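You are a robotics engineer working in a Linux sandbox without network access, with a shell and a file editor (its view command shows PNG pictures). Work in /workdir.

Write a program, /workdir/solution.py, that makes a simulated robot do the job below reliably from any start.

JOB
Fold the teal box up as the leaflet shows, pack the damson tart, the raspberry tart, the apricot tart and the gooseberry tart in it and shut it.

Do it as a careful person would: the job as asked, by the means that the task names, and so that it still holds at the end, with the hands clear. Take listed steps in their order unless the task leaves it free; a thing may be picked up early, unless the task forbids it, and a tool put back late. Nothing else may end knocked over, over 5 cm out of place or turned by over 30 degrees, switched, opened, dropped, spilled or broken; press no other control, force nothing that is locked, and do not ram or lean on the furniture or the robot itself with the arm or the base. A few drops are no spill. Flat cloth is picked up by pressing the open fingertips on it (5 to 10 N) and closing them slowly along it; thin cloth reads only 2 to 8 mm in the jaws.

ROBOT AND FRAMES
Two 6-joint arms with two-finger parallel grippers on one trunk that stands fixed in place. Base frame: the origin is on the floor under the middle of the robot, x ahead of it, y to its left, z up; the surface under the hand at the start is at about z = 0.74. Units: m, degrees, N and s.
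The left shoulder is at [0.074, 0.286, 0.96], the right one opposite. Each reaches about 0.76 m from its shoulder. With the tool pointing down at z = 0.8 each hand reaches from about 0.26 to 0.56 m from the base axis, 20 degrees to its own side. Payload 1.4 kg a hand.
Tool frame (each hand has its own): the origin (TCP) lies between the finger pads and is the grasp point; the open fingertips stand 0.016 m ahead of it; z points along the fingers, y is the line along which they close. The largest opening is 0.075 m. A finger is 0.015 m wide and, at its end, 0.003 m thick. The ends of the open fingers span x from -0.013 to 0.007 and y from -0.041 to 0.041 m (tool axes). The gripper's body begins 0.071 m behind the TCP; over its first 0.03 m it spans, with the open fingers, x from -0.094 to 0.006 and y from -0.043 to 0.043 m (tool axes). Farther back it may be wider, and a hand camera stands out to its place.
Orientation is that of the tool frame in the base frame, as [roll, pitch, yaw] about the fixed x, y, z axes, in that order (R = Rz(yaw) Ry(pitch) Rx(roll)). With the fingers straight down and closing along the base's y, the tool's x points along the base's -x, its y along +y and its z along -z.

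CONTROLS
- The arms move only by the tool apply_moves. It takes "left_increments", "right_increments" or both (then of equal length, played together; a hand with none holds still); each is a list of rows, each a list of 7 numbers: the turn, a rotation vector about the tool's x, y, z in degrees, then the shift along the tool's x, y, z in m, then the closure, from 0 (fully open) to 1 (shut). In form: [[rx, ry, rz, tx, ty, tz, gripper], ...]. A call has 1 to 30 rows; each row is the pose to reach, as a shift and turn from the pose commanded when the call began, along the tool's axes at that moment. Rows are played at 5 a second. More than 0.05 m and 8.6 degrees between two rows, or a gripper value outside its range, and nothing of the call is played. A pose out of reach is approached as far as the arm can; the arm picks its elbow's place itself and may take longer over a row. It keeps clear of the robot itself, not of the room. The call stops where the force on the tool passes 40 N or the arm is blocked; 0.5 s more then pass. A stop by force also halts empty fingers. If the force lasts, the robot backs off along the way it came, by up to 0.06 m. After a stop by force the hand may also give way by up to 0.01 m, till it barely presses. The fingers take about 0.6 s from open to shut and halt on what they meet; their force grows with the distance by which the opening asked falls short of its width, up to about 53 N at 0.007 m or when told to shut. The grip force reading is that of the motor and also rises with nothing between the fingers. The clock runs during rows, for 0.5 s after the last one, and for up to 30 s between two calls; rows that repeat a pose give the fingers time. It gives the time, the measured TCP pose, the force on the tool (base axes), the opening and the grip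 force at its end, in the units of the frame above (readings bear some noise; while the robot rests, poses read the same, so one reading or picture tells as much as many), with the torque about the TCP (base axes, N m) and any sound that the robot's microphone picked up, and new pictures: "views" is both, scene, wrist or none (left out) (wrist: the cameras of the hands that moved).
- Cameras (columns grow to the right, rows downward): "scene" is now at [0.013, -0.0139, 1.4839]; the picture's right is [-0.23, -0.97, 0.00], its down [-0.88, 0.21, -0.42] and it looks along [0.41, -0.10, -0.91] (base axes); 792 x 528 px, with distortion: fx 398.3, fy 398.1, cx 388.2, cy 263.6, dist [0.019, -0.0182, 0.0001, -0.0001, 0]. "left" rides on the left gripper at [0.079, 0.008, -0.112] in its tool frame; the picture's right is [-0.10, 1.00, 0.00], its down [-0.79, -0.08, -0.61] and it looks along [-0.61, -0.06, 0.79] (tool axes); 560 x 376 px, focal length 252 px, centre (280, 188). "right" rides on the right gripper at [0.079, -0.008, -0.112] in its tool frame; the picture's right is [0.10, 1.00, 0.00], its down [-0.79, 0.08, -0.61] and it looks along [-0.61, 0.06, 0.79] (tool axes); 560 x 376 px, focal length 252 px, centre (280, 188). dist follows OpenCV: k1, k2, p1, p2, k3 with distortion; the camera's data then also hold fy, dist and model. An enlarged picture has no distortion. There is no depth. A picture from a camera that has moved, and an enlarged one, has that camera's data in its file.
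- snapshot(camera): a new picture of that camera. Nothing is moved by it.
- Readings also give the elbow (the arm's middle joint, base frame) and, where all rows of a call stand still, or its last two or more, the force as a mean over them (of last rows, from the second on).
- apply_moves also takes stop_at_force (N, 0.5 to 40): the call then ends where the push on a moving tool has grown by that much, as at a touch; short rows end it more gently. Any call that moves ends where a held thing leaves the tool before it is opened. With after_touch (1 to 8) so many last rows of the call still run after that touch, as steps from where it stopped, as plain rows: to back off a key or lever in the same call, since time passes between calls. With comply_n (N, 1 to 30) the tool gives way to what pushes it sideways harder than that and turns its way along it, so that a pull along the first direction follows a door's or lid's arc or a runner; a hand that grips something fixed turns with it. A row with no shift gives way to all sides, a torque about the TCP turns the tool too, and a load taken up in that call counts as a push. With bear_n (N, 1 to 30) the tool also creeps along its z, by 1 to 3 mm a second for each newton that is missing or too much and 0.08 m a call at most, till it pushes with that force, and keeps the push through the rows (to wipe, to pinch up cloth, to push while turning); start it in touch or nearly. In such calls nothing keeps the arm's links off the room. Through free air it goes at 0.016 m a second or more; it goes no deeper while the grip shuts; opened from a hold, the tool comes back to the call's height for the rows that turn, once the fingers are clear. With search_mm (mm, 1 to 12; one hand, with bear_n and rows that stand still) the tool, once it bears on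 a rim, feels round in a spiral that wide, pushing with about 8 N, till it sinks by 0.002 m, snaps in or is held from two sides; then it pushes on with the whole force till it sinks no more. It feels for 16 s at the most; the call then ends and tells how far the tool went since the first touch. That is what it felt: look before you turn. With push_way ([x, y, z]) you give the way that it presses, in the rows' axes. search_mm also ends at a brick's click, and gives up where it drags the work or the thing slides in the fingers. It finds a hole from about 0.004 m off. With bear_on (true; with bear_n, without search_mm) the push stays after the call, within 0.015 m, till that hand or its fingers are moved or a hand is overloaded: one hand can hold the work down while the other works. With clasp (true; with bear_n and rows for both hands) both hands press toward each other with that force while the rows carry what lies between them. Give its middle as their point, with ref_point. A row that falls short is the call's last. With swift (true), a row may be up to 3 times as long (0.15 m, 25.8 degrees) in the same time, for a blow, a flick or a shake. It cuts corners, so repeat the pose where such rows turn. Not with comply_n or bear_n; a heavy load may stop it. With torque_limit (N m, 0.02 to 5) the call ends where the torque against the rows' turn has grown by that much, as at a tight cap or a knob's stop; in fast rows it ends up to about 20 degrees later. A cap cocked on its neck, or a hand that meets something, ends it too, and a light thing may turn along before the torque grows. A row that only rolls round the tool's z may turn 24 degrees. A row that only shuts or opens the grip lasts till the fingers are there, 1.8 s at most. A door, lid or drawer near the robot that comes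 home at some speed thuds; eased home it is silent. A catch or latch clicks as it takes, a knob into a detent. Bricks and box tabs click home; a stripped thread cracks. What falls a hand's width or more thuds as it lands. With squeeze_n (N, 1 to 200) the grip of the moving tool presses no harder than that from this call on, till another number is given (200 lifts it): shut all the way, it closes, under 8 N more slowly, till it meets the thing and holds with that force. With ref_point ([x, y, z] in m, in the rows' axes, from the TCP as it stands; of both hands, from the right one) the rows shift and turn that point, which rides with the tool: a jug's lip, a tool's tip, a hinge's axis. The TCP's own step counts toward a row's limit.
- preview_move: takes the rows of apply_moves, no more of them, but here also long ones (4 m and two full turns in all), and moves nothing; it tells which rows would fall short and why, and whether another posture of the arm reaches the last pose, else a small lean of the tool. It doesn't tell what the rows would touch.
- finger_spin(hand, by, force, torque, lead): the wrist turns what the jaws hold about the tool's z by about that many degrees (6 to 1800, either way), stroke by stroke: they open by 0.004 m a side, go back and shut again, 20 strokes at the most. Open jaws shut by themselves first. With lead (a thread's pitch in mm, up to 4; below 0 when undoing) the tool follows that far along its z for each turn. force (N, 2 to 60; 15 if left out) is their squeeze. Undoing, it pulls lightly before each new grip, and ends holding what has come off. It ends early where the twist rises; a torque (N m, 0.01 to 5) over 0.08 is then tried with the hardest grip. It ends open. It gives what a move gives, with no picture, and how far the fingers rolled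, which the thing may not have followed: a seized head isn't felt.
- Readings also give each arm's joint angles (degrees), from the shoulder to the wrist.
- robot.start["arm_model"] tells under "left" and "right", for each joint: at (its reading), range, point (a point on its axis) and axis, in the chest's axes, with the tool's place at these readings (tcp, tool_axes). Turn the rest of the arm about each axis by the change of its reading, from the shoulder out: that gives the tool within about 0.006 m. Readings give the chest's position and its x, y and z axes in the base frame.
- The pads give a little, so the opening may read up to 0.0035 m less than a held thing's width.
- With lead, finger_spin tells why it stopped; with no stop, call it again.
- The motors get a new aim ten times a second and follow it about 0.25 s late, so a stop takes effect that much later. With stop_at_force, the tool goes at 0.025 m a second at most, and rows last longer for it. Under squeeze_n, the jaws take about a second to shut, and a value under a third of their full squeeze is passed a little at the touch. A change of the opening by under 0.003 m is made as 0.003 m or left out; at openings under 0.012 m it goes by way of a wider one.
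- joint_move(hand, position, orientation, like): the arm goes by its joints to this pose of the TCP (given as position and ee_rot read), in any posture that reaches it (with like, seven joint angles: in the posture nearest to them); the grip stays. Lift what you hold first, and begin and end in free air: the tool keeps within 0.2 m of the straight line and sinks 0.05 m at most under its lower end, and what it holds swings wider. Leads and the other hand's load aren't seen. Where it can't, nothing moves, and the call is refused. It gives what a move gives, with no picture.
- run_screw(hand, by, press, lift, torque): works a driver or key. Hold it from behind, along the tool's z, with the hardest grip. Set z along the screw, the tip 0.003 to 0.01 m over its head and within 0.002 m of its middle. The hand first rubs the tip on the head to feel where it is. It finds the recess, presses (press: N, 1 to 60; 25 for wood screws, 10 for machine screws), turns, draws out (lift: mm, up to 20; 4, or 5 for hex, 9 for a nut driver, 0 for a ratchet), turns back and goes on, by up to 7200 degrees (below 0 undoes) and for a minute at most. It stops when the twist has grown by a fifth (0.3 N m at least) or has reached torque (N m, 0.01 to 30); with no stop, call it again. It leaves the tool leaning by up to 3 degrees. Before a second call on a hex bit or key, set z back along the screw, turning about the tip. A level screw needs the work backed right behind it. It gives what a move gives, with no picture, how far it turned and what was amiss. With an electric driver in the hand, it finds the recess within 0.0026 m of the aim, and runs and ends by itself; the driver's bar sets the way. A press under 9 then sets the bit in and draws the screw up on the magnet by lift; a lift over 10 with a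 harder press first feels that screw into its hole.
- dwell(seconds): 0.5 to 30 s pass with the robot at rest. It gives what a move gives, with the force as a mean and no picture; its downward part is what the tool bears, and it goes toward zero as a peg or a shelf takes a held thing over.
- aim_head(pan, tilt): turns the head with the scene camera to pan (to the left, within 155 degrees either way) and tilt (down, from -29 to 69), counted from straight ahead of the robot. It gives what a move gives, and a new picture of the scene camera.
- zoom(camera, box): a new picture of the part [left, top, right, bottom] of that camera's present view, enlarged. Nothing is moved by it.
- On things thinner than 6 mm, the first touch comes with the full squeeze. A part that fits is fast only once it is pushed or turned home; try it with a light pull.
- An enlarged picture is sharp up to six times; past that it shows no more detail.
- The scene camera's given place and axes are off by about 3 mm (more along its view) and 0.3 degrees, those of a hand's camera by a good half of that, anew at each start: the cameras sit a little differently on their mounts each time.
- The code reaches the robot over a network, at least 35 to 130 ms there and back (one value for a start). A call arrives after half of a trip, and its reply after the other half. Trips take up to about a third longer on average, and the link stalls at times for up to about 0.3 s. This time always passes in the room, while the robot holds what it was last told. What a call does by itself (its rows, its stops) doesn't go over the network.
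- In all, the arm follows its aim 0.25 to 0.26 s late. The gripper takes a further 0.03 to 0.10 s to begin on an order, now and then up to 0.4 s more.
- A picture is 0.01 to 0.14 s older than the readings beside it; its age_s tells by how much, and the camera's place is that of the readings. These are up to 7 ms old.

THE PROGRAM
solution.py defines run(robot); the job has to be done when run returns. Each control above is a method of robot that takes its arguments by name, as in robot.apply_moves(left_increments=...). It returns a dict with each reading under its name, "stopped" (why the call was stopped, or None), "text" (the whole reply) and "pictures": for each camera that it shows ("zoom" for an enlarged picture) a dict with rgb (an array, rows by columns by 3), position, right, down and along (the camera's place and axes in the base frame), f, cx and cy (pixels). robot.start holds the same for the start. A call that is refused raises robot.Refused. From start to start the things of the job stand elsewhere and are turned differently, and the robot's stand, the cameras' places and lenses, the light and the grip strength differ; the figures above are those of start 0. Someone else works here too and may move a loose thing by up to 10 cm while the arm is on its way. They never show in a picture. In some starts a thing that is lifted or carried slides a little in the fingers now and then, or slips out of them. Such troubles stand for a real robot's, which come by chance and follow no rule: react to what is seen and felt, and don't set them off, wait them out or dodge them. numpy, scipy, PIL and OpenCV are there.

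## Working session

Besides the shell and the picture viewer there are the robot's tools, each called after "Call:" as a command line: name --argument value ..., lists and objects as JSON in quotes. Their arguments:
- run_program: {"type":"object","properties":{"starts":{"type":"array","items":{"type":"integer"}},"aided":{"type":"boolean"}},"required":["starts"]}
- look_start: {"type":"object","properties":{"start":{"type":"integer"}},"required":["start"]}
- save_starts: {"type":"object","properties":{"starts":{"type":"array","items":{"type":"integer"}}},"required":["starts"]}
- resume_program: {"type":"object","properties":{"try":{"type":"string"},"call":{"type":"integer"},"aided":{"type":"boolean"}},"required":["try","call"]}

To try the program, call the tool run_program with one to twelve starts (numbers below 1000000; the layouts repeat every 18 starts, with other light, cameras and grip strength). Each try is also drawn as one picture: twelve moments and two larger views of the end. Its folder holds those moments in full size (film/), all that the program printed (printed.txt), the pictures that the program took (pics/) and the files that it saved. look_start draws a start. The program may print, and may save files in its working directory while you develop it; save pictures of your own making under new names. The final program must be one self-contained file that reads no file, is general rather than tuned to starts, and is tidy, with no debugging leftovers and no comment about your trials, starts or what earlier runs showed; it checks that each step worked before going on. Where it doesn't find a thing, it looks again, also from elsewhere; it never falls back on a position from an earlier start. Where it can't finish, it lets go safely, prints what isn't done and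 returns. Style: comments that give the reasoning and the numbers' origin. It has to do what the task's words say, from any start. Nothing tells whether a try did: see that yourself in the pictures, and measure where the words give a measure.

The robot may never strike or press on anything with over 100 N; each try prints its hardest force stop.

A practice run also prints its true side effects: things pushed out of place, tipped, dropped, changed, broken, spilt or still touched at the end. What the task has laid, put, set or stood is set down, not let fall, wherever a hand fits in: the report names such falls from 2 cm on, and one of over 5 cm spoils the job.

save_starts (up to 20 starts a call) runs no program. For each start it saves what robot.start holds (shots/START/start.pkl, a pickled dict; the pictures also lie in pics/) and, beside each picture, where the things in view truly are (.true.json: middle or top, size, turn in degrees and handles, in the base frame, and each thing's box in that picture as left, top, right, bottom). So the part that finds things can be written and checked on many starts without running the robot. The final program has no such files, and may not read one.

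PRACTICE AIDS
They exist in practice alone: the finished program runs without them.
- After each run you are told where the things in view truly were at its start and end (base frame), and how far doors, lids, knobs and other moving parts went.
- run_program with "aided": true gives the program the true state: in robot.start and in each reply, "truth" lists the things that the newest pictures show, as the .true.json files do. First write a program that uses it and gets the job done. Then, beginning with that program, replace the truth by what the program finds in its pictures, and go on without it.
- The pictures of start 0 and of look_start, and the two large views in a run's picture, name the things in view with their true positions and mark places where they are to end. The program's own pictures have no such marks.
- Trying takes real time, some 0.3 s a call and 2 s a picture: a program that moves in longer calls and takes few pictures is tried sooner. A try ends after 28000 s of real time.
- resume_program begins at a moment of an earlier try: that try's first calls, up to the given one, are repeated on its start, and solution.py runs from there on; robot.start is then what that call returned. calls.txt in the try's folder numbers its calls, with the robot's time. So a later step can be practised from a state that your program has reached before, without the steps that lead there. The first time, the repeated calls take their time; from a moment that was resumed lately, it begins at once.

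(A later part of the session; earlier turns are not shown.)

```bash
cd /workdir && ls -la && wc -l *.py tools/* && cat tools/build.sh && cat core.py
```

```text
total 216
drwxr-xr-x  8 agent agent  4096 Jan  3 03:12 .
drwxr-xr-x 22 root  root   4096 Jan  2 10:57 ..
-rw-r--r--  1 agent agent  1653 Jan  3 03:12 collect.py
-rw-r--r--  1 agent agent 16619 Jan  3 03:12 core.py
-rw-r--r--  1 agent agent  5816 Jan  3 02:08 dev.py
-rw-r--r--  1 agent agent   315 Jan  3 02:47 exp.py
-rw-r--r--  1 agent agent   766 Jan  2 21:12 exp0.py
-rw-r--r--  1 agent agent  1127 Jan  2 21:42 exp_lift.py
-rw-r--r--  1 agent agent  1847 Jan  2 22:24 exp_pinch.py
drwxr-xr-x  2 agent agent  4096 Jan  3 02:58 keep
-rw-r--r--  1 agent agent  5115 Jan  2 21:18 lib0.py
-rw-r--r--  1 agent agent  3981 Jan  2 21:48 lib1.py
-rw-r--r--  1 agent agent  3949 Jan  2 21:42 log.pkl
-rw-r--r--  1 agent agent  5172 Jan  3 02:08 model.py
drwxr-xr-x  2 agent agent  4096 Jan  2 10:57 pics
drwxr-xr-x 55 agent agent  4096 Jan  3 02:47 runs
drwxr-xr-x 20 agent agent  4096 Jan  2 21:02 shots
-rw-r--r--  1 agent agent 11670 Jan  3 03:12 sight.py
-rw-r--r--  1 agent agent 58764 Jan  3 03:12 solution.py
drwxr-xr-x  3 agent agent  4096 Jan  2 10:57 start0
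-rw-r--r--  1 agent agent 23650 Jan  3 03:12 steps.py
drwxr-xr-x  2 agent agent  4096 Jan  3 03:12 tools
-rw-r--r--  1 agent agent  2905 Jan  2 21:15 vis.py
    24 collect.py
   391 core.py
    87 dev.py
     4 exp.py
    15 exp0.py
    16 exp_lift.py
    38 exp_pinch.py
    84 lib0.py
    71 lib1.py
   106 model.py
   225 sight.py
  1174 solution.py
   428 steps.py
    50 vis.py
     1 tools/build.sh
     9 tools/crop.py
    32 tools/dry.py
    45 tools/fingerfit0.py
    46 tools/flat.py
     1 tools/last.sh
    11 tools/mont.py
    17 tools/off.py
    15 tools/rect.py
    24 tools/scan.py
    13 tools/util.py
  2927 total
cat core.py model.py sight.py steps.py dev.py exp.py > solution.py && python3 tools/dry.py $1
import cv2
import numpy as np
from scipy.optimize import least_squares
from scipy.spatial.distance import cdist
from scipy.spatial.transform import Rotation

# Lengths are in mm, angles in degrees and forces in N, except at the robot's interface.
EX, EY, EZ = np.eye(3)
VIEWS = ["none"]
TABLE = 740.0


class Failed(Exception):
    """A step that could not be brought off."""


def vec(*v):
    return np.array(v, float)


def unit(v):
    return np.asarray(v, float) / np.linalg.norm(v)


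def cross(a, b):
    return vec(a[1] * b[2] - a[2] * b[1], a[2] * b[0] - a[0] * b[2], a[0] * b[1] - a[1] * b[0])


def sin(a):
    return np.sin(a * (np.pi / 180))


def cos(a):
    return np.cos(a * (np.pi / 180))


def atan2(y, x):
    return np.degrees(np.arctan2(y, x))


def wrap(a):
    return (a + 180) % 360 - 180


def turn(rotvec):
    return Rotation.from_rotvec(np.radians(rotvec)).as_matrix()


def rotvec(R):
    return np.degrees(Rotation.from_matrix(R).as_rotvec())


def axes(z, x):
    """The orientation whose z is as given and whose x is as near to the given one as can be."""
    z = unit(z)
    x = unit(np.asarray(x, float) - z * np.dot(x, z))
    return np.stack([x, cross(z, x), z], 1)


class Frame:
    """A place and an orientation."""

    def __init__(self, p=(0, 0, 0), R=np.eye(3)):
        self.p, self.R = np.array(p, float), R

    def __call__(self, points):
        return np.asarray(points, float) @ self.R.T + self.p

    def __mul__(self, other):
        return Frame(self(other.p), self.R @ other.R)

    def __add__(self, shift):
        return Frame(self.p + shift, self.R)

    def local(self, points):
        return (np.asarray(points, float) - self.p) @ self.R

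    def inverse(self):
        return Frame(-self.p @ self.R, self.R.T)

    def toward(self, other, t):
        return Frame(self.p + t * (other.p - self.p), self.R @ turn(t * rotvec(self.R.T @ other.R)))

    @property
    def yaw(self):
        return atan2(self.R[1, 0], self.R[0, 0])


def level(x, y, z, yaw):
    return Frame((x, y, z), turn(yaw * EZ))


def placed(point, R, tool_point):
    """The tool's pose that has orientation R and one of its points at a given place."""
    return Frame(np.asarray(point, float) - R @ np.asarray(tool_point, float), R)


# ---------------------------------------------------------------- arms

# Link lengths and joint ranges follow from robot.start["arm_model"]. The joints are base yaw,
# shoulder, elbow, wrist pitch, wrist yaw and roll.
UPPER_ARM, FOREARM, ELBOW_BEND, WRIST_LINK = 264.0, 252.3, 13.76, 74.0
WRIST_TO_TCP = vec(44.0, 0, 166.3)
JOINT_LOW, JOINT_HIGH = vec(-148, -88, 2, -88, 2, -118), vec(173, 118, 175, 88, 178, 118)
# N mm a radian, from how far each joint gives under a known push, the links' own flex included.
JOINT_STIFFNESS = vec(160, 250, 250, 21.5, 11.7, 10.8) * 1000
FULL_OPENING = 75.0
TIP = vec(0, 0, 16)


def fingertip(side, opening):
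    """The middle of one finger's end, on the pad's side, in tool axes."""
    return TIP + EY * side * opening / 2


def forward(side, q):
    """The tool's pose at joint angles q, with a point on each joint's axis and that axis."""
    out = vec(cos(-side * q[0]), sin(-side * q[0]), 0)
    across = cross(EZ, out)

    def rising(angle):
        return cos(angle) * out + sin(angle) * EZ

    foot = vec(60, 300 * side, 960)
    shoulder = foot + 20 * out
    elbow = shoulder + UPPER_ARM * rising(90 - q[1])
    pitch = elbow + FOREARM * rising(90 - q[1] - q[2] + ELBOW_BEND)
    link = rising(90 - q[1] - q[2] - q[3])
    wrist = pitch + WRIST_LINK * link
    z = link * cos(q[4] - 90) + across * side * sin(q[4] - 90)
    x = rising(-q[1] - q[2] - q[3])
    x = x * cos(q[5]) - side * cross(z, x) * sin(q[5])
    R = np.stack([x, cross(z, x), z], 1)
    return (Frame(wrist + R @ WRIST_TO_TCP, R), np.array([foot, shoulder, elbow, pitch, wrist, wrist]),
            np.array([-side * EZ, across, across, across, side * cross(link, across), -side * z]))


def inverse(side, tool):
    """The joint angles for a pose (elbow up), or None where the arm is too short or too long."""
    wrist = tool.p - tool.R @ WRIST_TO_TCP - vec(60, 300 * side, 960)
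    yaw = atan2(wrist[1], wrist[0])
    out, across = vec(cos(yaw), sin(yaw), 0), vec(-sin(yaw), cos(yaw), 0)
    x, z = tool.R[:, 0], tool.R[:, 2]
    dip = atan2(-z[2], z @ out)
    r, h = wrist @ out - WRIST_LINK * cos(dip) - 20, wrist[2] + WRIST_LINK * sin(dip)
    span = np.hypot(r, h)
    if not 50 < span < UPPER_ARM + FOREARM - 2:
        return None
    upper = atan2(h, r) + np.degrees(np.arccos((UPPER_ARM ** 2 + span ** 2 - FOREARM ** 2) / (2 * UPPER_ARM * span)))
    fore = atan2(h - UPPER_ARM * sin(upper), r - UPPER_ARM * cos(upper))
    under = -sin(dip) * out - cos(dip) * EZ
    return vec(-side * yaw, 90 - upper, upper - fore + ELBOW_BEND, dip + fore - ELBOW_BEND,
               90 + side * np.degrees(np.arcsin(np.clip(z @ across, -1, 1))),
               -side * atan2(cross(under, x) @ z, under @ x))


def hand_gap(points, opening):
    """How far points, in tool axes, are from the hand; below zero within it."""
    x, y, z = points[:, 0], np.abs(points[:, 1]), points[:, 2]
    thick = np.interp(z, (-50, -12, 16), (23, 6.8, 2.2))
    flare = np.interp(z, (-54, -42, -26, 16), (-97, -60, -42, -5.5))
    finger = np.max([z - 16, -58 - z, x - 6, 0.73 * (flare - x), opening / 2 - y, y - opening / 2 - thick], 0)
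    body = np.max([z + 56, -210 - z, x - 8, -97 - x, y - 45], 0)
    camera = np.max([z + 103, -140 - z, x - 104, -x, y - 22], 0)
    return np.minimum(np.minimum(finger, body), camera)


def hand_outline(opening):
    """The hand's corners in tool axes, apart from the fingers' ends."""
    fingers = [(x, s * (opening / 2 + thick), z) for s in (1, -1)
               for x, z, thick in ((6, -12, 7), (-30, -12, 7), (6, -50, 23), (-60, -42, 20))]
    body = [(x, s * 45, z) for s in (1, -1) for x, z in ((8, -58), (-97, -54), (8, -200), (-97, -200))]
    camera = [(104, s * 22, z) for s in (1, -1) for z in (-103, -137)]
    return np.array(fingers + body + camera, float)


def hand_skin():
    grid = np.mgrid[-95:104:16.5, -42:43:14, -205:17:17].reshape(3, -1).T
    gap = hand_gap(grid, 0)
    return grid[(gap < 2) & (gap > -14)]


HAND_SKIN, FOREARM_RADIUS = hand_skin(), 40.0


def forearm(side, q):
    """Points along the middle of the forearm and the wrist."""
    joints = forward(side, q)[1]
    return np.vstack([np.linspace(joints[2], joints[3], 7), joints[4]])


def body_gap(points):
    """How far points are from the room that the robot keeps free round its stand and its shoulders."""
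    x, y, z = points[:, 0], np.abs(points[:, 1]), points[:, 2]
    return min(np.max([x - 172, y - 440, z - 878], 0).min(), np.max([x - 128, y - 345, z - 985], 0).min())


class Way:
    """A point of a path: the tool's true pose, the opening, and the force that a point of the tool exerts."""

    def __init__(self, tool, opening=None, force=(0, 0, 0), at=TIP, box=None):
        self.tool, self.opening, self.box = tool, opening, box
        self.force, self.at = np.array(force, float), np.array(at, float)

    def toward(self, other, t):
        return Way(self.tool.toward(other.tool, t), self.opening + t * (other.opening - self.opening),
                   self.force + t * (other.force - self.force), self.at + t * (other.at - self.at))


def thinned(ways):
    """A path without the points that all but repeat the one before."""
    kept = ways[-1:]
    for way in ways[-2::-1]:
        change = way.tool.inverse() * kept[0].tool
        if np.linalg.norm(change.p) > 8 or np.linalg.norm(rotvec(change.R)) > 2:
            kept.insert(0, way)
    return kept


class Arm:
    """One arm: what its readings truly mean, and what it has been told last."""

    def __init__(self, name, reply):
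        self.name, self.side = name, 1 if name == "left" else -1
        self.error = np.zeros(12)  # offsets of the six joints, of the arm's foot and of the tool
        self.take(reply)
        self.settle()

    def take(self, reply):
        turned = Rotation.from_euler("xyz", reply[self.name + "_ee_rot"], degrees=True).as_matrix()
        self.read = Frame(vec(*reply[self.name + "_position"]) * 1000, turned)
        self.q = np.delete(vec(*reply[self.name + "_joint angles"]), 2)
        fine = inverse(self.side, self.read)  # the pose is given more finely than the angles
        if fine is not None and np.abs(fine - self.q).max() < 3:
            self.q = fine
        self.skin, self.forearm = self.tool(HAND_SKIN), forearm(self.side, self.q + self.error[:6])
        self.opening = reply[self.name + "_opening"] * 1000
        self.grip = reply[self.name + "_gripper_force"]
        self.force = vec(*reply[self.name + "_force"])

    def settle(self):
        """Go on from where the arm stands, as the robot does after a stop."""
        self.told = self.read
        self.way = Way(self.tool, self.way.opening if hasattr(self, "way") else self.opening)

    def true(self, q, error=None):
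        error = self.error if error is None else error
        tool = forward(self.side, q + error[:6])[0]
        return tool + (error[6:9] + tool.R @ error[9:])

    @property
    def tool(self):
        return self.true(self.q)

    def joints(self, way):
        """The angles to command. The joints are springs, so a force is got by aiming beyond the pose."""
        q = inverse(self.side, way.tool + -(self.error[6:9] + way.tool.R @ self.error[9:]))
        if q is None:
            return None
        if way.force.any():
            tool, points, directions = forward(self.side, q)
            torque = (directions * np.cross(tool(way.at) - points, way.force)).sum(1)
            q = q + np.degrees(torque / JOINT_STIFFNESS)
        return q - self.error[:6]

    def margin(self, way):
        """The room, in degrees, to a joint's stop or to the straight elbow."""
        q = self.joints(way)
        return -90.0 if q is None else min((q - JOINT_LOW).min(), (JOINT_HIGH - q).min(), (q[2] - ELBOW_BEND - 12) / 2)

    def rows(self, ways, step):
        """The path cut into rows of at most step mm; a repeated way is a row that stands still."""
        rows, last = [], self.way
        for way in ways:
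            way = Way(way.tool, last.opening if way.opening is None else way.opening, way.force, way.at)
            ends = [self.joints(last), self.joints(way)]
            if ends[0] is None or ends[1] is None:
                raise Failed("a pose is out of the %s arm's reach" % self.name)
            a, b = (forward(self.side, q)[0] for q in ends)
            # Three mm count as a degree; the robot takes 8.6 degrees a row at the most.
            count = max(np.linalg.norm(b.p - a.p) / step, np.linalg.norm(rotvec(a.R.T @ b.R)) / min(7, step / 3), 1)
            count = int(np.ceil(count - 1e-6))
            rows += [last.toward(way, (i + 1) / count) for i in range(count)]
            last = way
        return rows


class Rig:
    """The robot, moved along paths of true poses."""

    def __init__(self, robot):
        self.robot, self.reply = robot, robot.start
        self.left, self.right = Arm("left", robot.start), Arm("right", robot.start)
        self.clicks, self.table = 0, 740.0

    def take(self, reply):
        self.reply = reply
        self.left.take(reply)
        self.right.take(reply)
        self.clicks += reply["text"].lower().count("click")

    def move(self, arm, ways, step=25, **options):
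        """Play a path at step mm a row (a fifth of a second). Tells why it stopped, if it did."""
        rows = arm.rows(ways, step)
        for first in range(0, len(rows), 30):
            increments = []
            for way in rows[first:first + 30]:
                q = arm.joints(way)
                if q is None:
                    raise Failed("a pose is out of the %s arm's reach" % arm.name)
                told = forward(arm.side, q)[0]
                change = arm.told.inverse() * told
                closure = np.clip(1 - way.opening / FULL_OPENING, 0, 1)
                increments.append([float(v) for v in (*rotvec(change.R), *change.p / 1000, closure)])
            self.take(self.robot.apply_moves(**{arm.name + "_increments": increments}, **{"views": VIEWS[0], **options}))
            arm.told, arm.way = told, way
            if self.reply["stopped"]:
                arm.settle()
                return self.reply["stopped"]
        return None

    def sync(self, arm):
        """Rows count from the pose that the robot was told last; only a move by the joints names it outright."""
        told = forward(arm.side, arm.joints(arm.way))[0]
        angles = Rotation.from_matrix(told.R).as_euler("xyz", degrees=True)
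        self.take(self.robot.joint_move(hand=arm.name, position=(told.p / 1000).tolist(), orientation=angles.tolist(),
                                        like=np.insert(arm.q, 2, 0).tolist()))
        arm.told = told

    def zoom(self, camera, low, high):
        return self.robot.zoom(camera=camera, box=[int(round(v)) for v in (*low, *high)])["pictures"]["zoom"]

    def wait(self, seconds):
        self.take(self.robot.dwell(seconds=seconds))

    def jaws(self, arm, opening, rows=3, **options):
        way = Way(arm.way.tool, opening, arm.way.force, arm.way.at)
        return self.move(arm, [way] * rows, **options)

    def clearance(self, arm, tool, opening, points):
        """The room between an arm at a pose and the table, the robot itself and some points."""
        other = self.right if arm is self.left else self.left
        mine = forearm(arm.side, arm.joints(Way(tool)) + arm.error[:6])
        corners = tool(hand_outline(opening))
        room = min(corners[:, 2].min() - self.table, body_gap(corners), body_gap(mine) - FOREARM_RADIUS + 10)
        for things, radius in ((points, 0), (other.skin, 12), (other.forearm, FOREARM_RADIUS)):
            if len(things):
                room = min(room, hand_gap(tool.local(things), opening).min() - radius,
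                           cdist(mine, things).min() - radius - FOREARM_RADIUS)
        return room

    def travel(self, arm, tool, opening, points):
        """Up, across by the joints and down to a pose, just so high that the table and the points are missed."""
        def raised(pose, height):
            """Straight up as far as the wrist allows, and the rest with the shoulder."""
            for rise in np.arange(height, -1, -10):
                if rise < 10 or arm.margin(Way(pose + rise * EZ)) > 2:
                    q = arm.joints(Way(pose + rise * EZ))
                    return [arm.joints(Way(pose)), q, q - vec(0, (height - rise) / 5, 0, 0, 0, 0)]

        def line(a, b):
            count = int(np.abs((b - a) * vec(1.5, 1.5, 1.5, 1, 1, 1)).max() / 4) + 1
            return [arm.true(a + t * (b - a)) for t in np.arange(1, count + 1) / count]

        def room(poses, openings):
            return min(self.clearance(arm, pose, wide, points) for pose in poses for wide in openings)

        start, before = arm.way.tool, arm.way.opening
        if arm.joints(Way(start)) is None or arm.joints(Way(tool)) is None:
            raise Failed("a pose is out of the %s arm's reach" % arm.name)
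        paths = []
        for height in (40, 70, 100, 140, 180, 230, 280, 340):
            up, down = (raised(pose, max(self.table + height - pose(TIP)[2], 0)) for pose in (start, tool))
            rising, across = line(*up[:2]) + line(*up[1:]), line(up[2], down[2])
            sinking = line(down[2], down[1]) + line(down[1], down[0])
            # The ends may be as close to things as they have to be; between them the hand keeps 20 mm off.
            spare = min(room(rising, [before]) - min(room([start], [before]) - 2, 8),
                        room(sinking, [opening]) - min(room([tool], [opening]) - 2, 8),
                        room(across, [FULL_OPENING]) - 20, min(pose(TIP)[2] for pose in across) - self.table - 35)
            paths.append((spare, [Way(pose, before) for pose in rising] + [Way(pose, opening) for pose in across + sinking]))
            if spare >= 0:
                break
        spare, ways = max(paths, key=lambda path: path[0])
        if spare < -12:
            raise Failed("the %s arm finds no free way" % arm.name)
        if self.move(arm, thinned(ways), step=40):
            raise Failed("the %s arm met something on its way" % arm.name)
        astray = arm.told.inverse() * arm.read
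        if np.linalg.norm(astray.p) > 8 or np.linalg.norm(rotvec(astray.R)) > 3:
            print("#astray", astray.p, rotvec(astray.R))
            self.sync(arm)
```

```bash
cd /workdir && cat model.py
```

```text
# ---------------------------------------------------------------- the box

# The blank's outline, measured in enlarged pictures. Its frame lies on the table under the middle of
# the base: x to the right side, y to the lid. The card is 3 mm thick and folds about its middle.
CARD = 3.0
SIDE_CREASE, SIDE_EDGE = 81.5, 129.7
EAR_CREASE, END_CREASE = 83.2, 86.6
TOP_CREASE, INNER_CREASE, INNER_EDGE = 134.8, 141.4, 186.8
LID_CREASE, FLAP_CREASE, FLAP_EDGE = 135.0, 298.0, 337.0
WING_CREASE, WING_EDGE = 76.8, 117.0
WALL = SIDE_EDGE - SIDE_CREASE
KEPT = 0.58  # a crease that is held for some seconds keeps this share of the farthest that it was bent


def both_halves(half):
    return half + [(-x, y) for x, y in half[::-1]]


def make_panels():
    """name: (the panel that it hangs on, a point of the crease, its axis, the outline anticlockwise)"""
    panels = {"base": (None, None, None, both_halves([(SIDE_CREASE, -END_CREASE), (SIDE_CREASE, END_CREASE)]))}
    panels["front"] = ("base", (0, -END_CREASE), (-1, 0),
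                       both_halves([(83, -TOP_CREASE), (83, -92), (SIDE_CREASE, -END_CREASE)]))
    panels["top"] = ("front", (0, -TOP_CREASE), (-1, 0), both_halves([(79, -INNER_CREASE), (79, -TOP_CREASE)]))
    panels["inner"] = ("top", (0, -INNER_CREASE), (-1, 0), both_halves(
        [(26.5, -INNER_EDGE), (28.5, -189.8), (61, -189.8), (63, -INNER_EDGE), (76, -INNER_EDGE), (79, -INNER_CREASE)]))
    panels["back"] = ("base", (0, END_CREASE), (1, 0), both_halves([(SIDE_CREASE, END_CREASE), (SIDE_CREASE, LID_CREASE)]))
    panels["lid"] = ("back", (0, LID_CREASE), (1, 0), both_halves([(77.7, LID_CREASE), (77.7, FLAP_CREASE)]))
    panels["flap"] = ("lid", (0, FLAP_CREASE), (1, 0), both_halves([(72.5, FLAP_CREASE), (61, FLAP_EDGE)]))
    for tag, s in (("R", 1), ("L", -1)):
        def sided(outline):
            return [(s * x, y) for x, y in outline[::s]]

        panels["side" + tag] = ("base", (s * SIDE_CREASE, 0), (0, -s), sided(
            [(SIDE_CREASE, -EAR_CREASE), (SIDE_EDGE, -EAR_CREASE), (SIDE_EDGE, EAR_CREASE), (SIDE_CREASE, EAR_CREASE)]))
        panels["fear" + tag] = ("side" + tag, (0, -EAR_CREASE), (-1, 0), sided(
            [(84.2, -142.3), (117.8, -142.3), (127.7, -122.5), (127.7, -EAR_CREASE), (84.2, -EAR_CREASE)]))
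        panels["bear" + tag] = ("side" + tag, (0, EAR_CREASE), (1, 0), sided(
            [(84.5, EAR_CREASE), (127.7, EAR_CREASE), (127.7, 118.5), (117.8, 138.2), (84.5, 138.2)]))
        panels["wing" + tag] = ("lid", (s * WING_CREASE, 0), (0, -s), sided(
            [(WING_CREASE, 141.3), (85, 142.5), (93, 146.5), (102, 155.5), (110, 168.5), (WING_EDGE, 185),
             (WING_EDGE, 275), (WING_CREASE, 290)]))
    return panels


PANELS = make_panels()


def panel_frames(angles):
    """For each panel, the way from the flat blank (z = 0 in the card's middle) to the box's frame."""
    frames = {}
    for name, (parent, point, axis, _) in PANELS.items():
        if parent is None:
            frames[name] = Frame((0, 0, CARD / 2))
        else:
            R, crease = turn(vec(*axis, 0) * angles.get(name, 0.0)), vec(*point, 0)
            frames[name] = frames[parent] * Frame(crease - R @ crease, R)
    return frames


def crease_frame(name, along=0.0):
    """A frame on a panel's crease, in the flat blank's axes: x away from the panel, y the crease's axis."""
    _, point, axis, _ = PANELS[name]
    y = vec(*axis, 0)
    return Frame(vec(*point, 0) + along * np.abs(y), np.stack([np.cross(y, EZ), y, EZ], 1))


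def reach_of(name):
    """How far a panel's outer edge is from its crease."""
    return -crease_frame(name).local([(x, y, 0) for x, y in PANELS[name][3]])[:, 0].min()


def spread(outline, spacing=7.0):
    """Points along a panel's outline and all over it."""
    corners = np.array(outline, float)
    edges = [a + t * (b - a) for a, b in zip(corners, np.roll(corners, -1, 0))
             for t in np.arange(0, 1, spacing / 1.5 / np.linalg.norm(b - a))]
    low, high = corners.min(0), corners.max(0)
    inside = [(x, y) for x in np.arange(low[0] + 5, high[0], 2 * spacing) for y in np.arange(low[1] + 5, high[1], 2 * spacing)
              if cv2.pointPolygonTest(corners.astype(np.float32), (x, y), False) > 0]
    return np.array([(x, y, 0) for x, y in edges + inside])


SPREAD = {name: spread(panel[3]) for name, panel in PANELS.items()}


def hangs_on(name, other):
    return name is not None and (name == other or hangs_on(PANELS[name][0], other))


def card_points(angles, without=()):
    """Points all over the box in its own frame, without some panels."""
    return np.vstack([frame(SPREAD[name]) for name, frame in panel_frames(angles).items() if name not in without])


def rocked(box, angle):
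    """The box's pose when the tray is tipped up about the back wall's crease."""
    crease = Frame((0, END_CREASE, CARD / 2))
    return box * crease * Frame(R=turn(-angle * EX)) * crease.inverse()


TART_WIDTH, TART_HEIGHT = 52.0, 18.0
TART_SKIN = np.array([(r * cos(a), r * sin(a), z) for r, z in ((26, 18), (26, 8), (13, 18)) for a in range(0, 360, 20)])
SPOT = 35.0  # leaves 18 mm between the tarts, and 12 mm to the lid's wings and flap
```

```bash
cd /workdir && cat sight.py collect.py dev.py exp.py
```

```text
# ---------------------------------------------------------------- pictures

def given_frame(picture):
    R = Rotation.from_matrix(np.stack([picture["right"], picture["down"], picture["along"]], 1)).as_matrix()
    return Frame(np.asarray(picture["position"]) * 1000, R)


class View:
    """An enlarged picture, which has no distortion, and the true place of its camera."""

    def __init__(self, picture, frame):
        self.frame, self.f, self.centre = frame, picture["f"], vec(picture["cx"], picture["cy"]) - 0.5
        self.rgb = cv2.GaussianBlur(picture["rgb"].astype(np.float32), (0, 0), 0.7)
        red, green, blue = self.rgb.transpose(2, 0, 1)
        # The card's faces have 2 to 2.5 times as much green as red, and about as much blue as green.
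        # Its cut edges and the wood are more red than green, and the robot is grey.
        self.greener = green - red
        self.teal = np.clip(((green - red) / (green + red + 8) - 0.08) / 0.16, 0, 1)
        self.teal[(blue > 1.25 * green) | (blue < 0.6 * green)] = 0

    def project(self, points):
        local = self.frame.local(points)
        return local[..., :2] / np.maximum(local[..., 2:], 1) * self.f + self.centre

    def at(self, image, points):
        """An image's values where a grid of points is seen; nan outside the picture."""
        pixels = self.project(points).astype(np.float32)
        return cv2.remap(image, pixels, None, cv2.INTER_LINEAR, borderValue=(np.nan,) * 4)

    def steps(self, image, points, normals, reach, fits):
        """How far along each normal, within reach, the image falls most steeply, and whether it does at all.

        fits(inner, outer) tells where the points to both sides of a step look as they should.
        """
        pixel = self.frame.local(points)[:, 2:] / self.f
        count = int(np.clip(np.median(reach / pixel), 1.5, 60) * 2)
        shifts = np.arange(-count - 5, count + 6) / 2 * pixel
        grid = points[:, None] + shifts[..., None] * normals[:, None]
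        profile = np.nan_to_num(self.at(image, grid))
        fall = (profile[:, :-2] - profile[:, 2:])[:, 3:-3]
        before, peak, after = fall[:, :-2], fall[:, 1:-1], fall[:, 2:]
        good = fits(grid[:, :-10], grid[:, 10:]) & (peak >= before) & (peak >= after) & (peak > 2)
        rows, best = np.arange(len(points)), np.where(good, -np.abs(shifts[:, 5:-5]), -1e6).argmax(1)
        before, peak, after = before[rows, best], peak[rows, best], after[rows, best]
        fine = np.clip((before - after) / (before - 2 * peak + after - 1e-6) / 4, -0.25, 0.25)
        return shifts[rows, best + 5] + fine * pixel[:, 0], good[rows, best], pixel[:, 0]


def across_sight(eye, points, tangents):
    normals = np.cross(points - eye, tangents)
    return normals / np.linalg.norm(normals, axis=1, keepdims=True)


def robust_step(slopes, offsets, noise, spread, drift):
    """The change that best explains the offsets, with no heed of outliers, and how sure of it one can be.

    The unknowns were expected within spread of a value from which they have come by drift already.
    """
    change = np.zeros(len(spread))
    for _ in range(6):
        weights = 1 / (noise ** 2 + (offsets - slopes @ change) ** 2)
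        certainty = slopes.T @ (slopes * weights[:, None]) + np.diag(spread ** -2.0)
        change = np.linalg.solve(certainty, slopes.T @ (weights * offsets) - drift / spread ** 2)
    return change, certainty


# ---------------------------------------------------------------- the box in a picture

def make_chart():
    """The flat blank at four cells to the mm, each with its panel's number."""
    chart = np.zeros((2200, 1120), np.uint8)
    for number, panel in enumerate(PANELS.values(), 1):
        cv2.fillPoly(chart, [np.int32((np.array(panel[3]) + (140, 200)) * 4)], number)
    return chart


def make_rims():
    """For each panel, points on the outlines of both its faces, and the outline's direction there."""
    rims = {}
    for name, (_, _, _, outline) in PANELS.items():
        corners, rows = np.array(outline, float), []
        for a, b in zip(corners, np.roll(corners, -1, 0)):
            count = int(np.linalg.norm(b - a) / 5)
            rows += [(*a + (b - a) * (i + 1) / (count + 1), z, *unit(b - a), 0)
                     for i in range(count) for z in (CARD / 2, -CARD / 2)]
        rims[name] = np.hsplit(np.array(rows), 2)
    return rims


CHART, RIMS = make_chart(), make_rims()


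def shows_teal(eye, frames, points):
    """Whether the first thing in each line of sight is a face of the card, not a cut edge or the room."""
    nearest, teal = np.full(len(points), np.inf), np.zeros(len(points), bool)
    for number, frame in enumerate(frames.values(), 1):
        origin = frame.local(eye)
        rays = frame.local(points) - origin
        depths = (np.sign(origin[2]) * vec(1, 0, -1)[:, None] * CARD / 2 - origin[2]) / (rays[:, 2] + 1e-9)
        columns, rows = (np.clip((origin[i] + depths * rays[:, i] + (140, 200)[i]) * 4, 0, CHART.shape[1 - i] - 1)
                         for i in (0, 1))
        cells = CHART[rows.astype(int), columns.astype(int)]
        met = cells == number
        depth = np.where(met, depths, np.inf).min(0)
        first = depth < nearest
        nearest[first], teal[first] = depth[first], cells[0, first] > 0
    return teal


def teal_borders(eye, box, angles, names=PANELS):
    """Where teal should end in a picture: points, normals away from the teal, and the panels that they are on."""
    frames = {name: box * frame for name, frame in panel_frames(angles).items()}
    points = np.vstack([frames[name](RIMS[name][0]) for name in names])
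    normals = across_sight(eye, points, np.vstack([RIMS[name][1] @ frames[name].R.T for name in names]))
    owners = np.concatenate([[name] * len(RIMS[name][0]) for name in names])
    probes = points + vec(-1.6, -0.5, 0.5, 1.6)[:, None, None] * normals
    teal = shows_teal(eye, frames, probes.reshape(-1, 3)).reshape(4, -1)
    border = (teal[0] == teal[1]) & (teal[1] != teal[2]) & (teal[2] == teal[3])
    return points[border], (normals * np.where(teal[0], 1, -1)[:, None])[border], owners[border]


def border_score(view, box, angles, names=PANELS):
    """For each border that some panels should show: one if it is there, zero if not."""
    points, normals, _ = teal_borders(view.frame.p, box, angles, names)
    if not len(points):
        return np.zeros(0)
    teal = view.at(view.teal, points[:, None] + vec(-1.5, 1.5)[:, None] * normals[:, None])
    return np.maximum(teal[:, 0] - teal[:, 1], 0)[np.isfinite(teal).all(1)]


def fit_box(view, box, angles, reaches, spread, loose=(), names=PANELS):
    """Bring the borders of some panels onto those in the picture, looking ever less far for them.

    The box may shift and turn by spread (six values), and the loose panels may turn. Gives the
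    box, the angles and the certainty of the six values.
    """
    angles, spread = dict(angles), np.append(spread, [3.0] * len(loose))
    drift, certainty = np.zeros(len(spread)), np.diag(spread ** -2.0)
    for reach in reaches:
        points, normals, owners = teal_borders(view.frame.p, box, angles, names)
        seen = np.isfinite(view.at(view.teal, points[:, None])[:, 0])
        if seen.sum() < 20:
            break
        offsets, found, pixel = view.steps(
            view.greener, points[seen], normals[seen], reach,
            lambda inner, outer: (view.at(view.teal, inner) > 0.7) & (view.at(view.teal, outer) < 0.5))
        points, normals, owners = (values[seen][found] for values in (points, normals, owners))
        slopes, frames = [normals, np.radians(np.cross(points - box.p, normals))], panel_frames(angles)
        for name in loose:
            crease = box * frames[name] * crease_frame(name)
            moved = np.isin(owners, [other for other in PANELS if hangs_on(other, name)])
            slopes.append(np.radians(np.cross(points - crease.p, normals) @ crease.R[:, 1:2]) * moved[:, None])
        change, certainty = robust_step(np.hstack(slopes), offsets[found], np.hypot(pixel[found] / 2, reach / 4), spread, drift)
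        box, drift = Frame(box.p + change[:3], turn(change[3:6]) @ box.R), drift + change
        angles.update({name: angles[name] + by for name, by in zip(loose, change[6:])})
    return box, angles, certainty[:6, :6]


class TableMap:
    """The table from above, in cells of 4 mm: where the teal is, and where the bare wood."""

    CELL, CORNER = 4.0, vec(60, -760)

    def __init__(self, view):
        self.eye = view.frame.p
        rows, columns = np.mgrid[:220, :440]
        self.points = np.dstack([rows * self.CELL + self.CORNER[0], columns * self.CELL + self.CORNER[1], 0 * rows + TABLE])
        self.teal = np.nan_to_num(view.at(view.teal, self.points))
        self.rgb = np.nan_to_num(view.at(view.rgb, self.points)) + 4

    def cells(self, points):
        """The (column, row) at which the camera sees points."""
        flat = self.eye + (points - self.eye) * (self.eye[2] - TABLE) / (self.eye[2] - points[:, 2:])
        return ((flat[:, :2] - self.CORNER) / self.CELL)[:, ::-1]

    def cover(self, box, angles):
        cover = np.zeros(self.teal.shape, np.uint8)
        for name, frame in panel_frames(angles).items():
            corners = (box * frame)([(x, y, 0) for x, y in PANELS[name][3]])
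            cv2.fillPoly(cover, [np.int32(self.cells(corners) * 16)], 1, shift=4)
        return cover

    def find_box(self, angles):
        """The place and turn at which the box would cover the most teal and the least else."""
        count, labels, stats, middles = cv2.connectedComponentsWithStats(np.uint8(self.teal > 0.5))
        if count < 2:
            return None
        middle = middles[1 + stats[1:, cv2.CC_STAT_AREA].argmax()][::-1] * self.CELL + self.CORNER
        image, best = np.pad(self.teal - 0.4, 60), (0, None)
        for yaw in range(-180, 180, 4):
            box = level(*middle, TABLE, yaw)
            box = box + (box.p - box(card_points(angles)).mean(0)) * (1, 1, 0)
            cover = self.cover(box, angles)
            left, top, width, height = cv2.boundingRect(cover)
            if width:
                window = image[top + 10:top + height + 110, left + 10:left + width + 110]
                scores = cv2.matchTemplate(window, np.float32(cover[top:top + height, left:left + width]), cv2.TM_CCORR)
                _, score, _, (column, row) = cv2.minMaxLoc(scores)
                best = max(best, (score, box + vec(row - 50, column - 50, 0) * self.CELL), key=lambda entry: entry[0])
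        return best[1]


class Head:
    """The scene camera. It stays as it is aimed, so that its one error can be taken out of all pictures."""

    def __init__(self, rig):
        self.rig, self.error, self.picture = rig, Frame(), None

    def aim(self, pan=10, tilt=60):
        self.rig.take(self.rig.robot.aim_head(pan=pan, tilt=tilt))
        self.picture = self.rig.reply["pictures"]["scene"]

    def view(self, points=None):
        """A new picture of some points, or of all there is."""
        size = vec(*self.picture["rgb"].shape[1::-1])
        low, span = vec(0, 0), size
        if points is not None:
            local = (given_frame(self.picture) * self.error).local(points)
            pixels = local[:, :2] / local[:, 2:] * self.picture["f"] + (self.picture["cx"], self.picture["cy"])
            span = size * np.clip(((np.ptp(pixels, axis=0) + 24) / size).max(), 1 / 6, 1)
            low = np.clip((pixels.min(0) + pixels.max(0) - span) / 2, 0, size - span)
        picture = self.rig.zoom("scene", low, low + span)
        return View(picture, given_frame(picture) * self.error)
def run(robot):
    import pickle, time, traceback
    np.set_printoptions(precision=1, suppress=True, linewidth=200)
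    job = Job(robot); rig = job.rig; log = {'views': [], 'truth': None}
    try:
        for arm in (job.left, job.right): job.park(arm)
        job.head.aim(); log['truth'] = rig.reply.get('truth')
        wide = job.head.view(); job.box = TableMap(wide).find_box(job.angles)
        job.box = fit_box(wide, job.box, job.angles, (14, 8, 4, 2), vec(30, 30, .01, .001, .001, 10))[0]
        job.head.view(job.box(card_points(job.angles)))
        T = {t['name']: t for t in log['truth']}
        job.tarts = {n: vec(*t['centre']) * 1000 - 9 * EZ for n, t in T.items() if n.endswith('tart')}
        job.head.view(np.vstack([TART_SKIN + p for p in job.tarts.values()]))
        job.things = np.array([(max(600, job.box(card_points(job.angles))[:, 0].max() + 30), y, z) for y in range(-100, 600, 20) for z in range(740, 1020, 20)], float)
        for arm in (job.left, job.right):
            t = time.time(); views = job.viewpoints(arm, 12); print(arm.name, len(views), round(time.time() - t, 1))
            for tool in views:
                job.go(arm, Way(tool, FULL_OPENING)); rig.wait(.5)
                r = robot.zoom(camera=arm.name, box=[0, 0, 560, 376]); pic = r['pictures']['zoom']
                log['views'].append((arm.name, {k: v for k, v in rig.reply.items() if k not in ('pictures', 'truth')}, {k: v for k, v in pic.items() if k != 'rgb'}))
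            job.park(arm)
        print(list(r.keys()), pic['rgb'].shape)
    except Exception: print(traceback.format_exc()[-900:])
    pickle.dump(log, open('log.pkl', 'wb'))


# ---------------------------------------------------------------- practice only
np.set_printoptions(precision=1, suppress=True, linewidth=200)
ERR = {'left': np.array([0.6,0.3,-0.21,2.55,1.52,0.86,10.39,1.54,-4.08,0.3,0.3,-6.4]),
       'right': np.array([1.54,-0.03,-0.29,-2.75,5.31,2.06,-11.3,1.69,-3.01,1.5,0.6,-3.8])}
NAMES = {'left side':'sideL','right side':'sideR','left front ear':'fearL','right front ear':'fearR','left back ear':'bearL','right back ear':'bearR',
         'front wall':'front','wall top':'top','inner wall':'inner','back wall':'back','lid':'lid','lid flap':'flap','left lid wing':'wingL','right lid wing':'wingR'}
def truth(job):
    """box pose and angles from the aid"""
    for t in job.rig.reply.get('truth', []):
        if t['name'].endswith('tart'): job.tarts[t['name'].split()[0]] = vec(*t['centre']) * 1000 - 9 * EZ
    T = {t['name'][9:]: t for t in job.rig.reply.get('truth', []) if t['name'].startswith('teal box')}
    for k, n in NAMES.items():
        if k in T: job.angles[n] = T[k]['now']
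    tilt = T.get('', {}).get('tilt', 0) if T.get('', {}).get('centre', [0,0,0])[2] > 0.75 and job.angles['back'] > 10 else 0
    F = panel_frames(job.angles); A, B = [], []; F = {k: rocked(Frame(), tilt) * f for k, f in F.items()}
    for k, n in list(NAMES.items()) + [('', 'base')]:
        if k in T and n in MID: A.append(F[n](MID[n])[:2]); B.append(np.array(T[k]['centre'][:2]) * 1000)
    if len(A) < 3: return
    A, B = np.array(A), np.array(B); a, b = A - A.mean(0), B - B.mean(0)
    yaw = atan2((a[:,0]*b[:,1]-a[:,1]*b[:,0]).sum(), (a*b).sum()); c = B.mean(0) - turn(yaw*EZ)[:2,:2] @ A.mean(0)
    job.box = level(*c, 740, yaw); job.tilt = T.get('', {}).get('tilt', 0)
MID = {'base':(0,0,0),'sideL':(-105.6,0,0),'sideR':(105.6,0,0),'fearL':(-106,-112.7,0),'fearR':(106,-112.7,0),'bearL':(-106,110.7,0),'bearR':(106,110.7,0),
       'front':(0,-110.7,0),'top':(0,-138.1,0),'back':(0,110.8,0),'lid':(0,216.5,0),'flap':(0,317.5,0)}
def state(job, say=''):
    old = job.box, job.angles; job.angles = dict(SHOWN) if SHOWN else dict(job.angles); truth(job)
    s = '%s t%.0f box %.1f %.1f y%.1f t%.0f | ' % (say, job.rig.reply['clock'], *job.box.p[:2], job.box.yaw, job.tilt) + ' '.join('%s=%.1f' % kv for kv in job.angles.items() if (say == 'END' and abs(kv[1]) > 1.5 or abs(kv[1] - SHOWN.get(kv[0], kv[1])) > 0.9))
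    SHOWN.update({k: v for k, v in job.angles.items() if say == 'END' or abs(v - SHOWN.get(k, 999)) > 0.9}); box = job.box; job.box, job.angles = old
    return s, box
SHOWN = {}
def trace(job):
    move = job.rig.move
    def traced(arm, ways, *a, **k):
        stop = move(arm, ways, *a, **k)
        if VERBOSE[0]:
            import sys
            f = sys._getframe(1); f = f.f_back if f.f_code.co_name in ('jaws', 'travel') else f
            s, box = state(job, '%s:%s' % (f.f_code.co_name, arm.name[0]))
            w = arm.way; at = box.local(arm.tool(w.at)); e = at - box.local(w.tool(w.at))
            print(s, '| at', at, 'e', e, 'F', (arm.force @ box.R).round(), 'o%.1f g%.0f' % (arm.opening, arm.grip), (stop or '')[:60], 'CLICK' if 'click' in job.rig.reply['text'].lower() else '')
        return stop
    job.rig.move = traced
VERBOSE = [1]; SYNC = True
def setup(robot):
    job = Job(robot); job.box = level(435, 58.3, 740, 5.62); job.tilt = 0
    for arm in (job.rig.left, job.rig.right): arm.error = ERR[arm.name]; arm.settle(); arm.way.opening = 0 if arm.grip > 8 else arm.opening; SYNC and job.rig.sync(arm)
    job.look = lambda *a, **k: truth(job)
    truth(job); trace(job); explain(job); return job
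def snap(job, P, w=300, cam='scene'):
    c = job.rig.robot.snapshot(camera=cam)['pictures'][cam] if cam != 'scene' or 'cam' not in SHOWN_CAM else SHOWN_CAM['cam']
    if cam != 'scene': return
    SHOWN_CAM['cam'] = c; d = job.box(P) / 1000 - c['position']; u = c['cx'] + c['f'] * (d @ c['right']) / (d @ c['along']); v = c['cy'] + c['f'] * (d @ c['down']) / (d @ c['along'])
    u = np.clip(u, w/2, 792-w/2); v = np.clip(v, w/3, 528-w/3)
    job.rig.robot.zoom(camera='scene', box=[int(u-w/2), int(v-w/3), int(u+w/2), int(v+w/3)])
SHOWN_CAM = {}
def see(job, t='', P=(0, 100, 30), w=300, park=True):
    if park:
        for arm in (job.left, job.right):
            if abs(arm.q[0] + 72) > 3: job.park(arm)
    r = job.rig.robot.aim_head(pan=20, tilt=62); job.rig.take(r); SHOWN_CAM['cam'] = r['pictures']['scene']; job.look(); snap(job, P, w); print(state(job, t)[0], 'clicks', job.rig.clicks)
def run(robot):
    import traceback
    job = setup(robot)
    try: main(job)
    except Exception: print(traceback.format_exc()[-900:])
    print(state(job, 'END')[0]); print('\n' * 1500)
def explain(job):
    choose = job.choose
    def wrapped(arm, plans, without=(), angles=None):
        try: return choose(arm, plans, without, angles)
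        except Failed:
            fr = panel_frames(angles or job.angles); out = []
            for cost, ways in sorted(plans, key=lambda p: -min(map(arm.margin, p[1])))[:5]:
                worst = (99,)
                for i, w in enumerate(ways):
                    m = arm.margin(w); worst = min(worst, (m, i, 'joint %s' % (None if m < -89 else arm.joints(w).round())))
                    if m < -89: continue
                    worst = min(worst, (job.rig.clearance(arm, w.tool, w.opening, []), i, 'table/arm'))
                    for n in fr:
                        if n not in without:
                            c = job.rig.clearance(arm, w.tool, w.opening, (w.box or job.box)(fr[n](SPREAD[n])))
                            if c < worst[0] - .01: worst = (c, i, n)
                out.append((worst, cost))
            for worst, cost in sorted(out, reverse=True)[:3]: print('#  room %.1f at way %d: %s' % worst, 'cost %.1f' % cost)
            raise
    job.choose = wrapped
def main(job):
    job.box=level(419.7,137.8,740,15.4); job.angles.update(sideL=89,sideR=88.5,fearL=90,fearR=90,front=89.5,top=86,inner=93,bearR=85,bearL=88,wingL=85,wingR=86,back=31,lid=-1,flap=85); rig=job.rig
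    job.look(); job.shut(); snap(job,(0,0,40),200)
    job.rig.wait(10); see(job,'after',(0,0,40),150)
```

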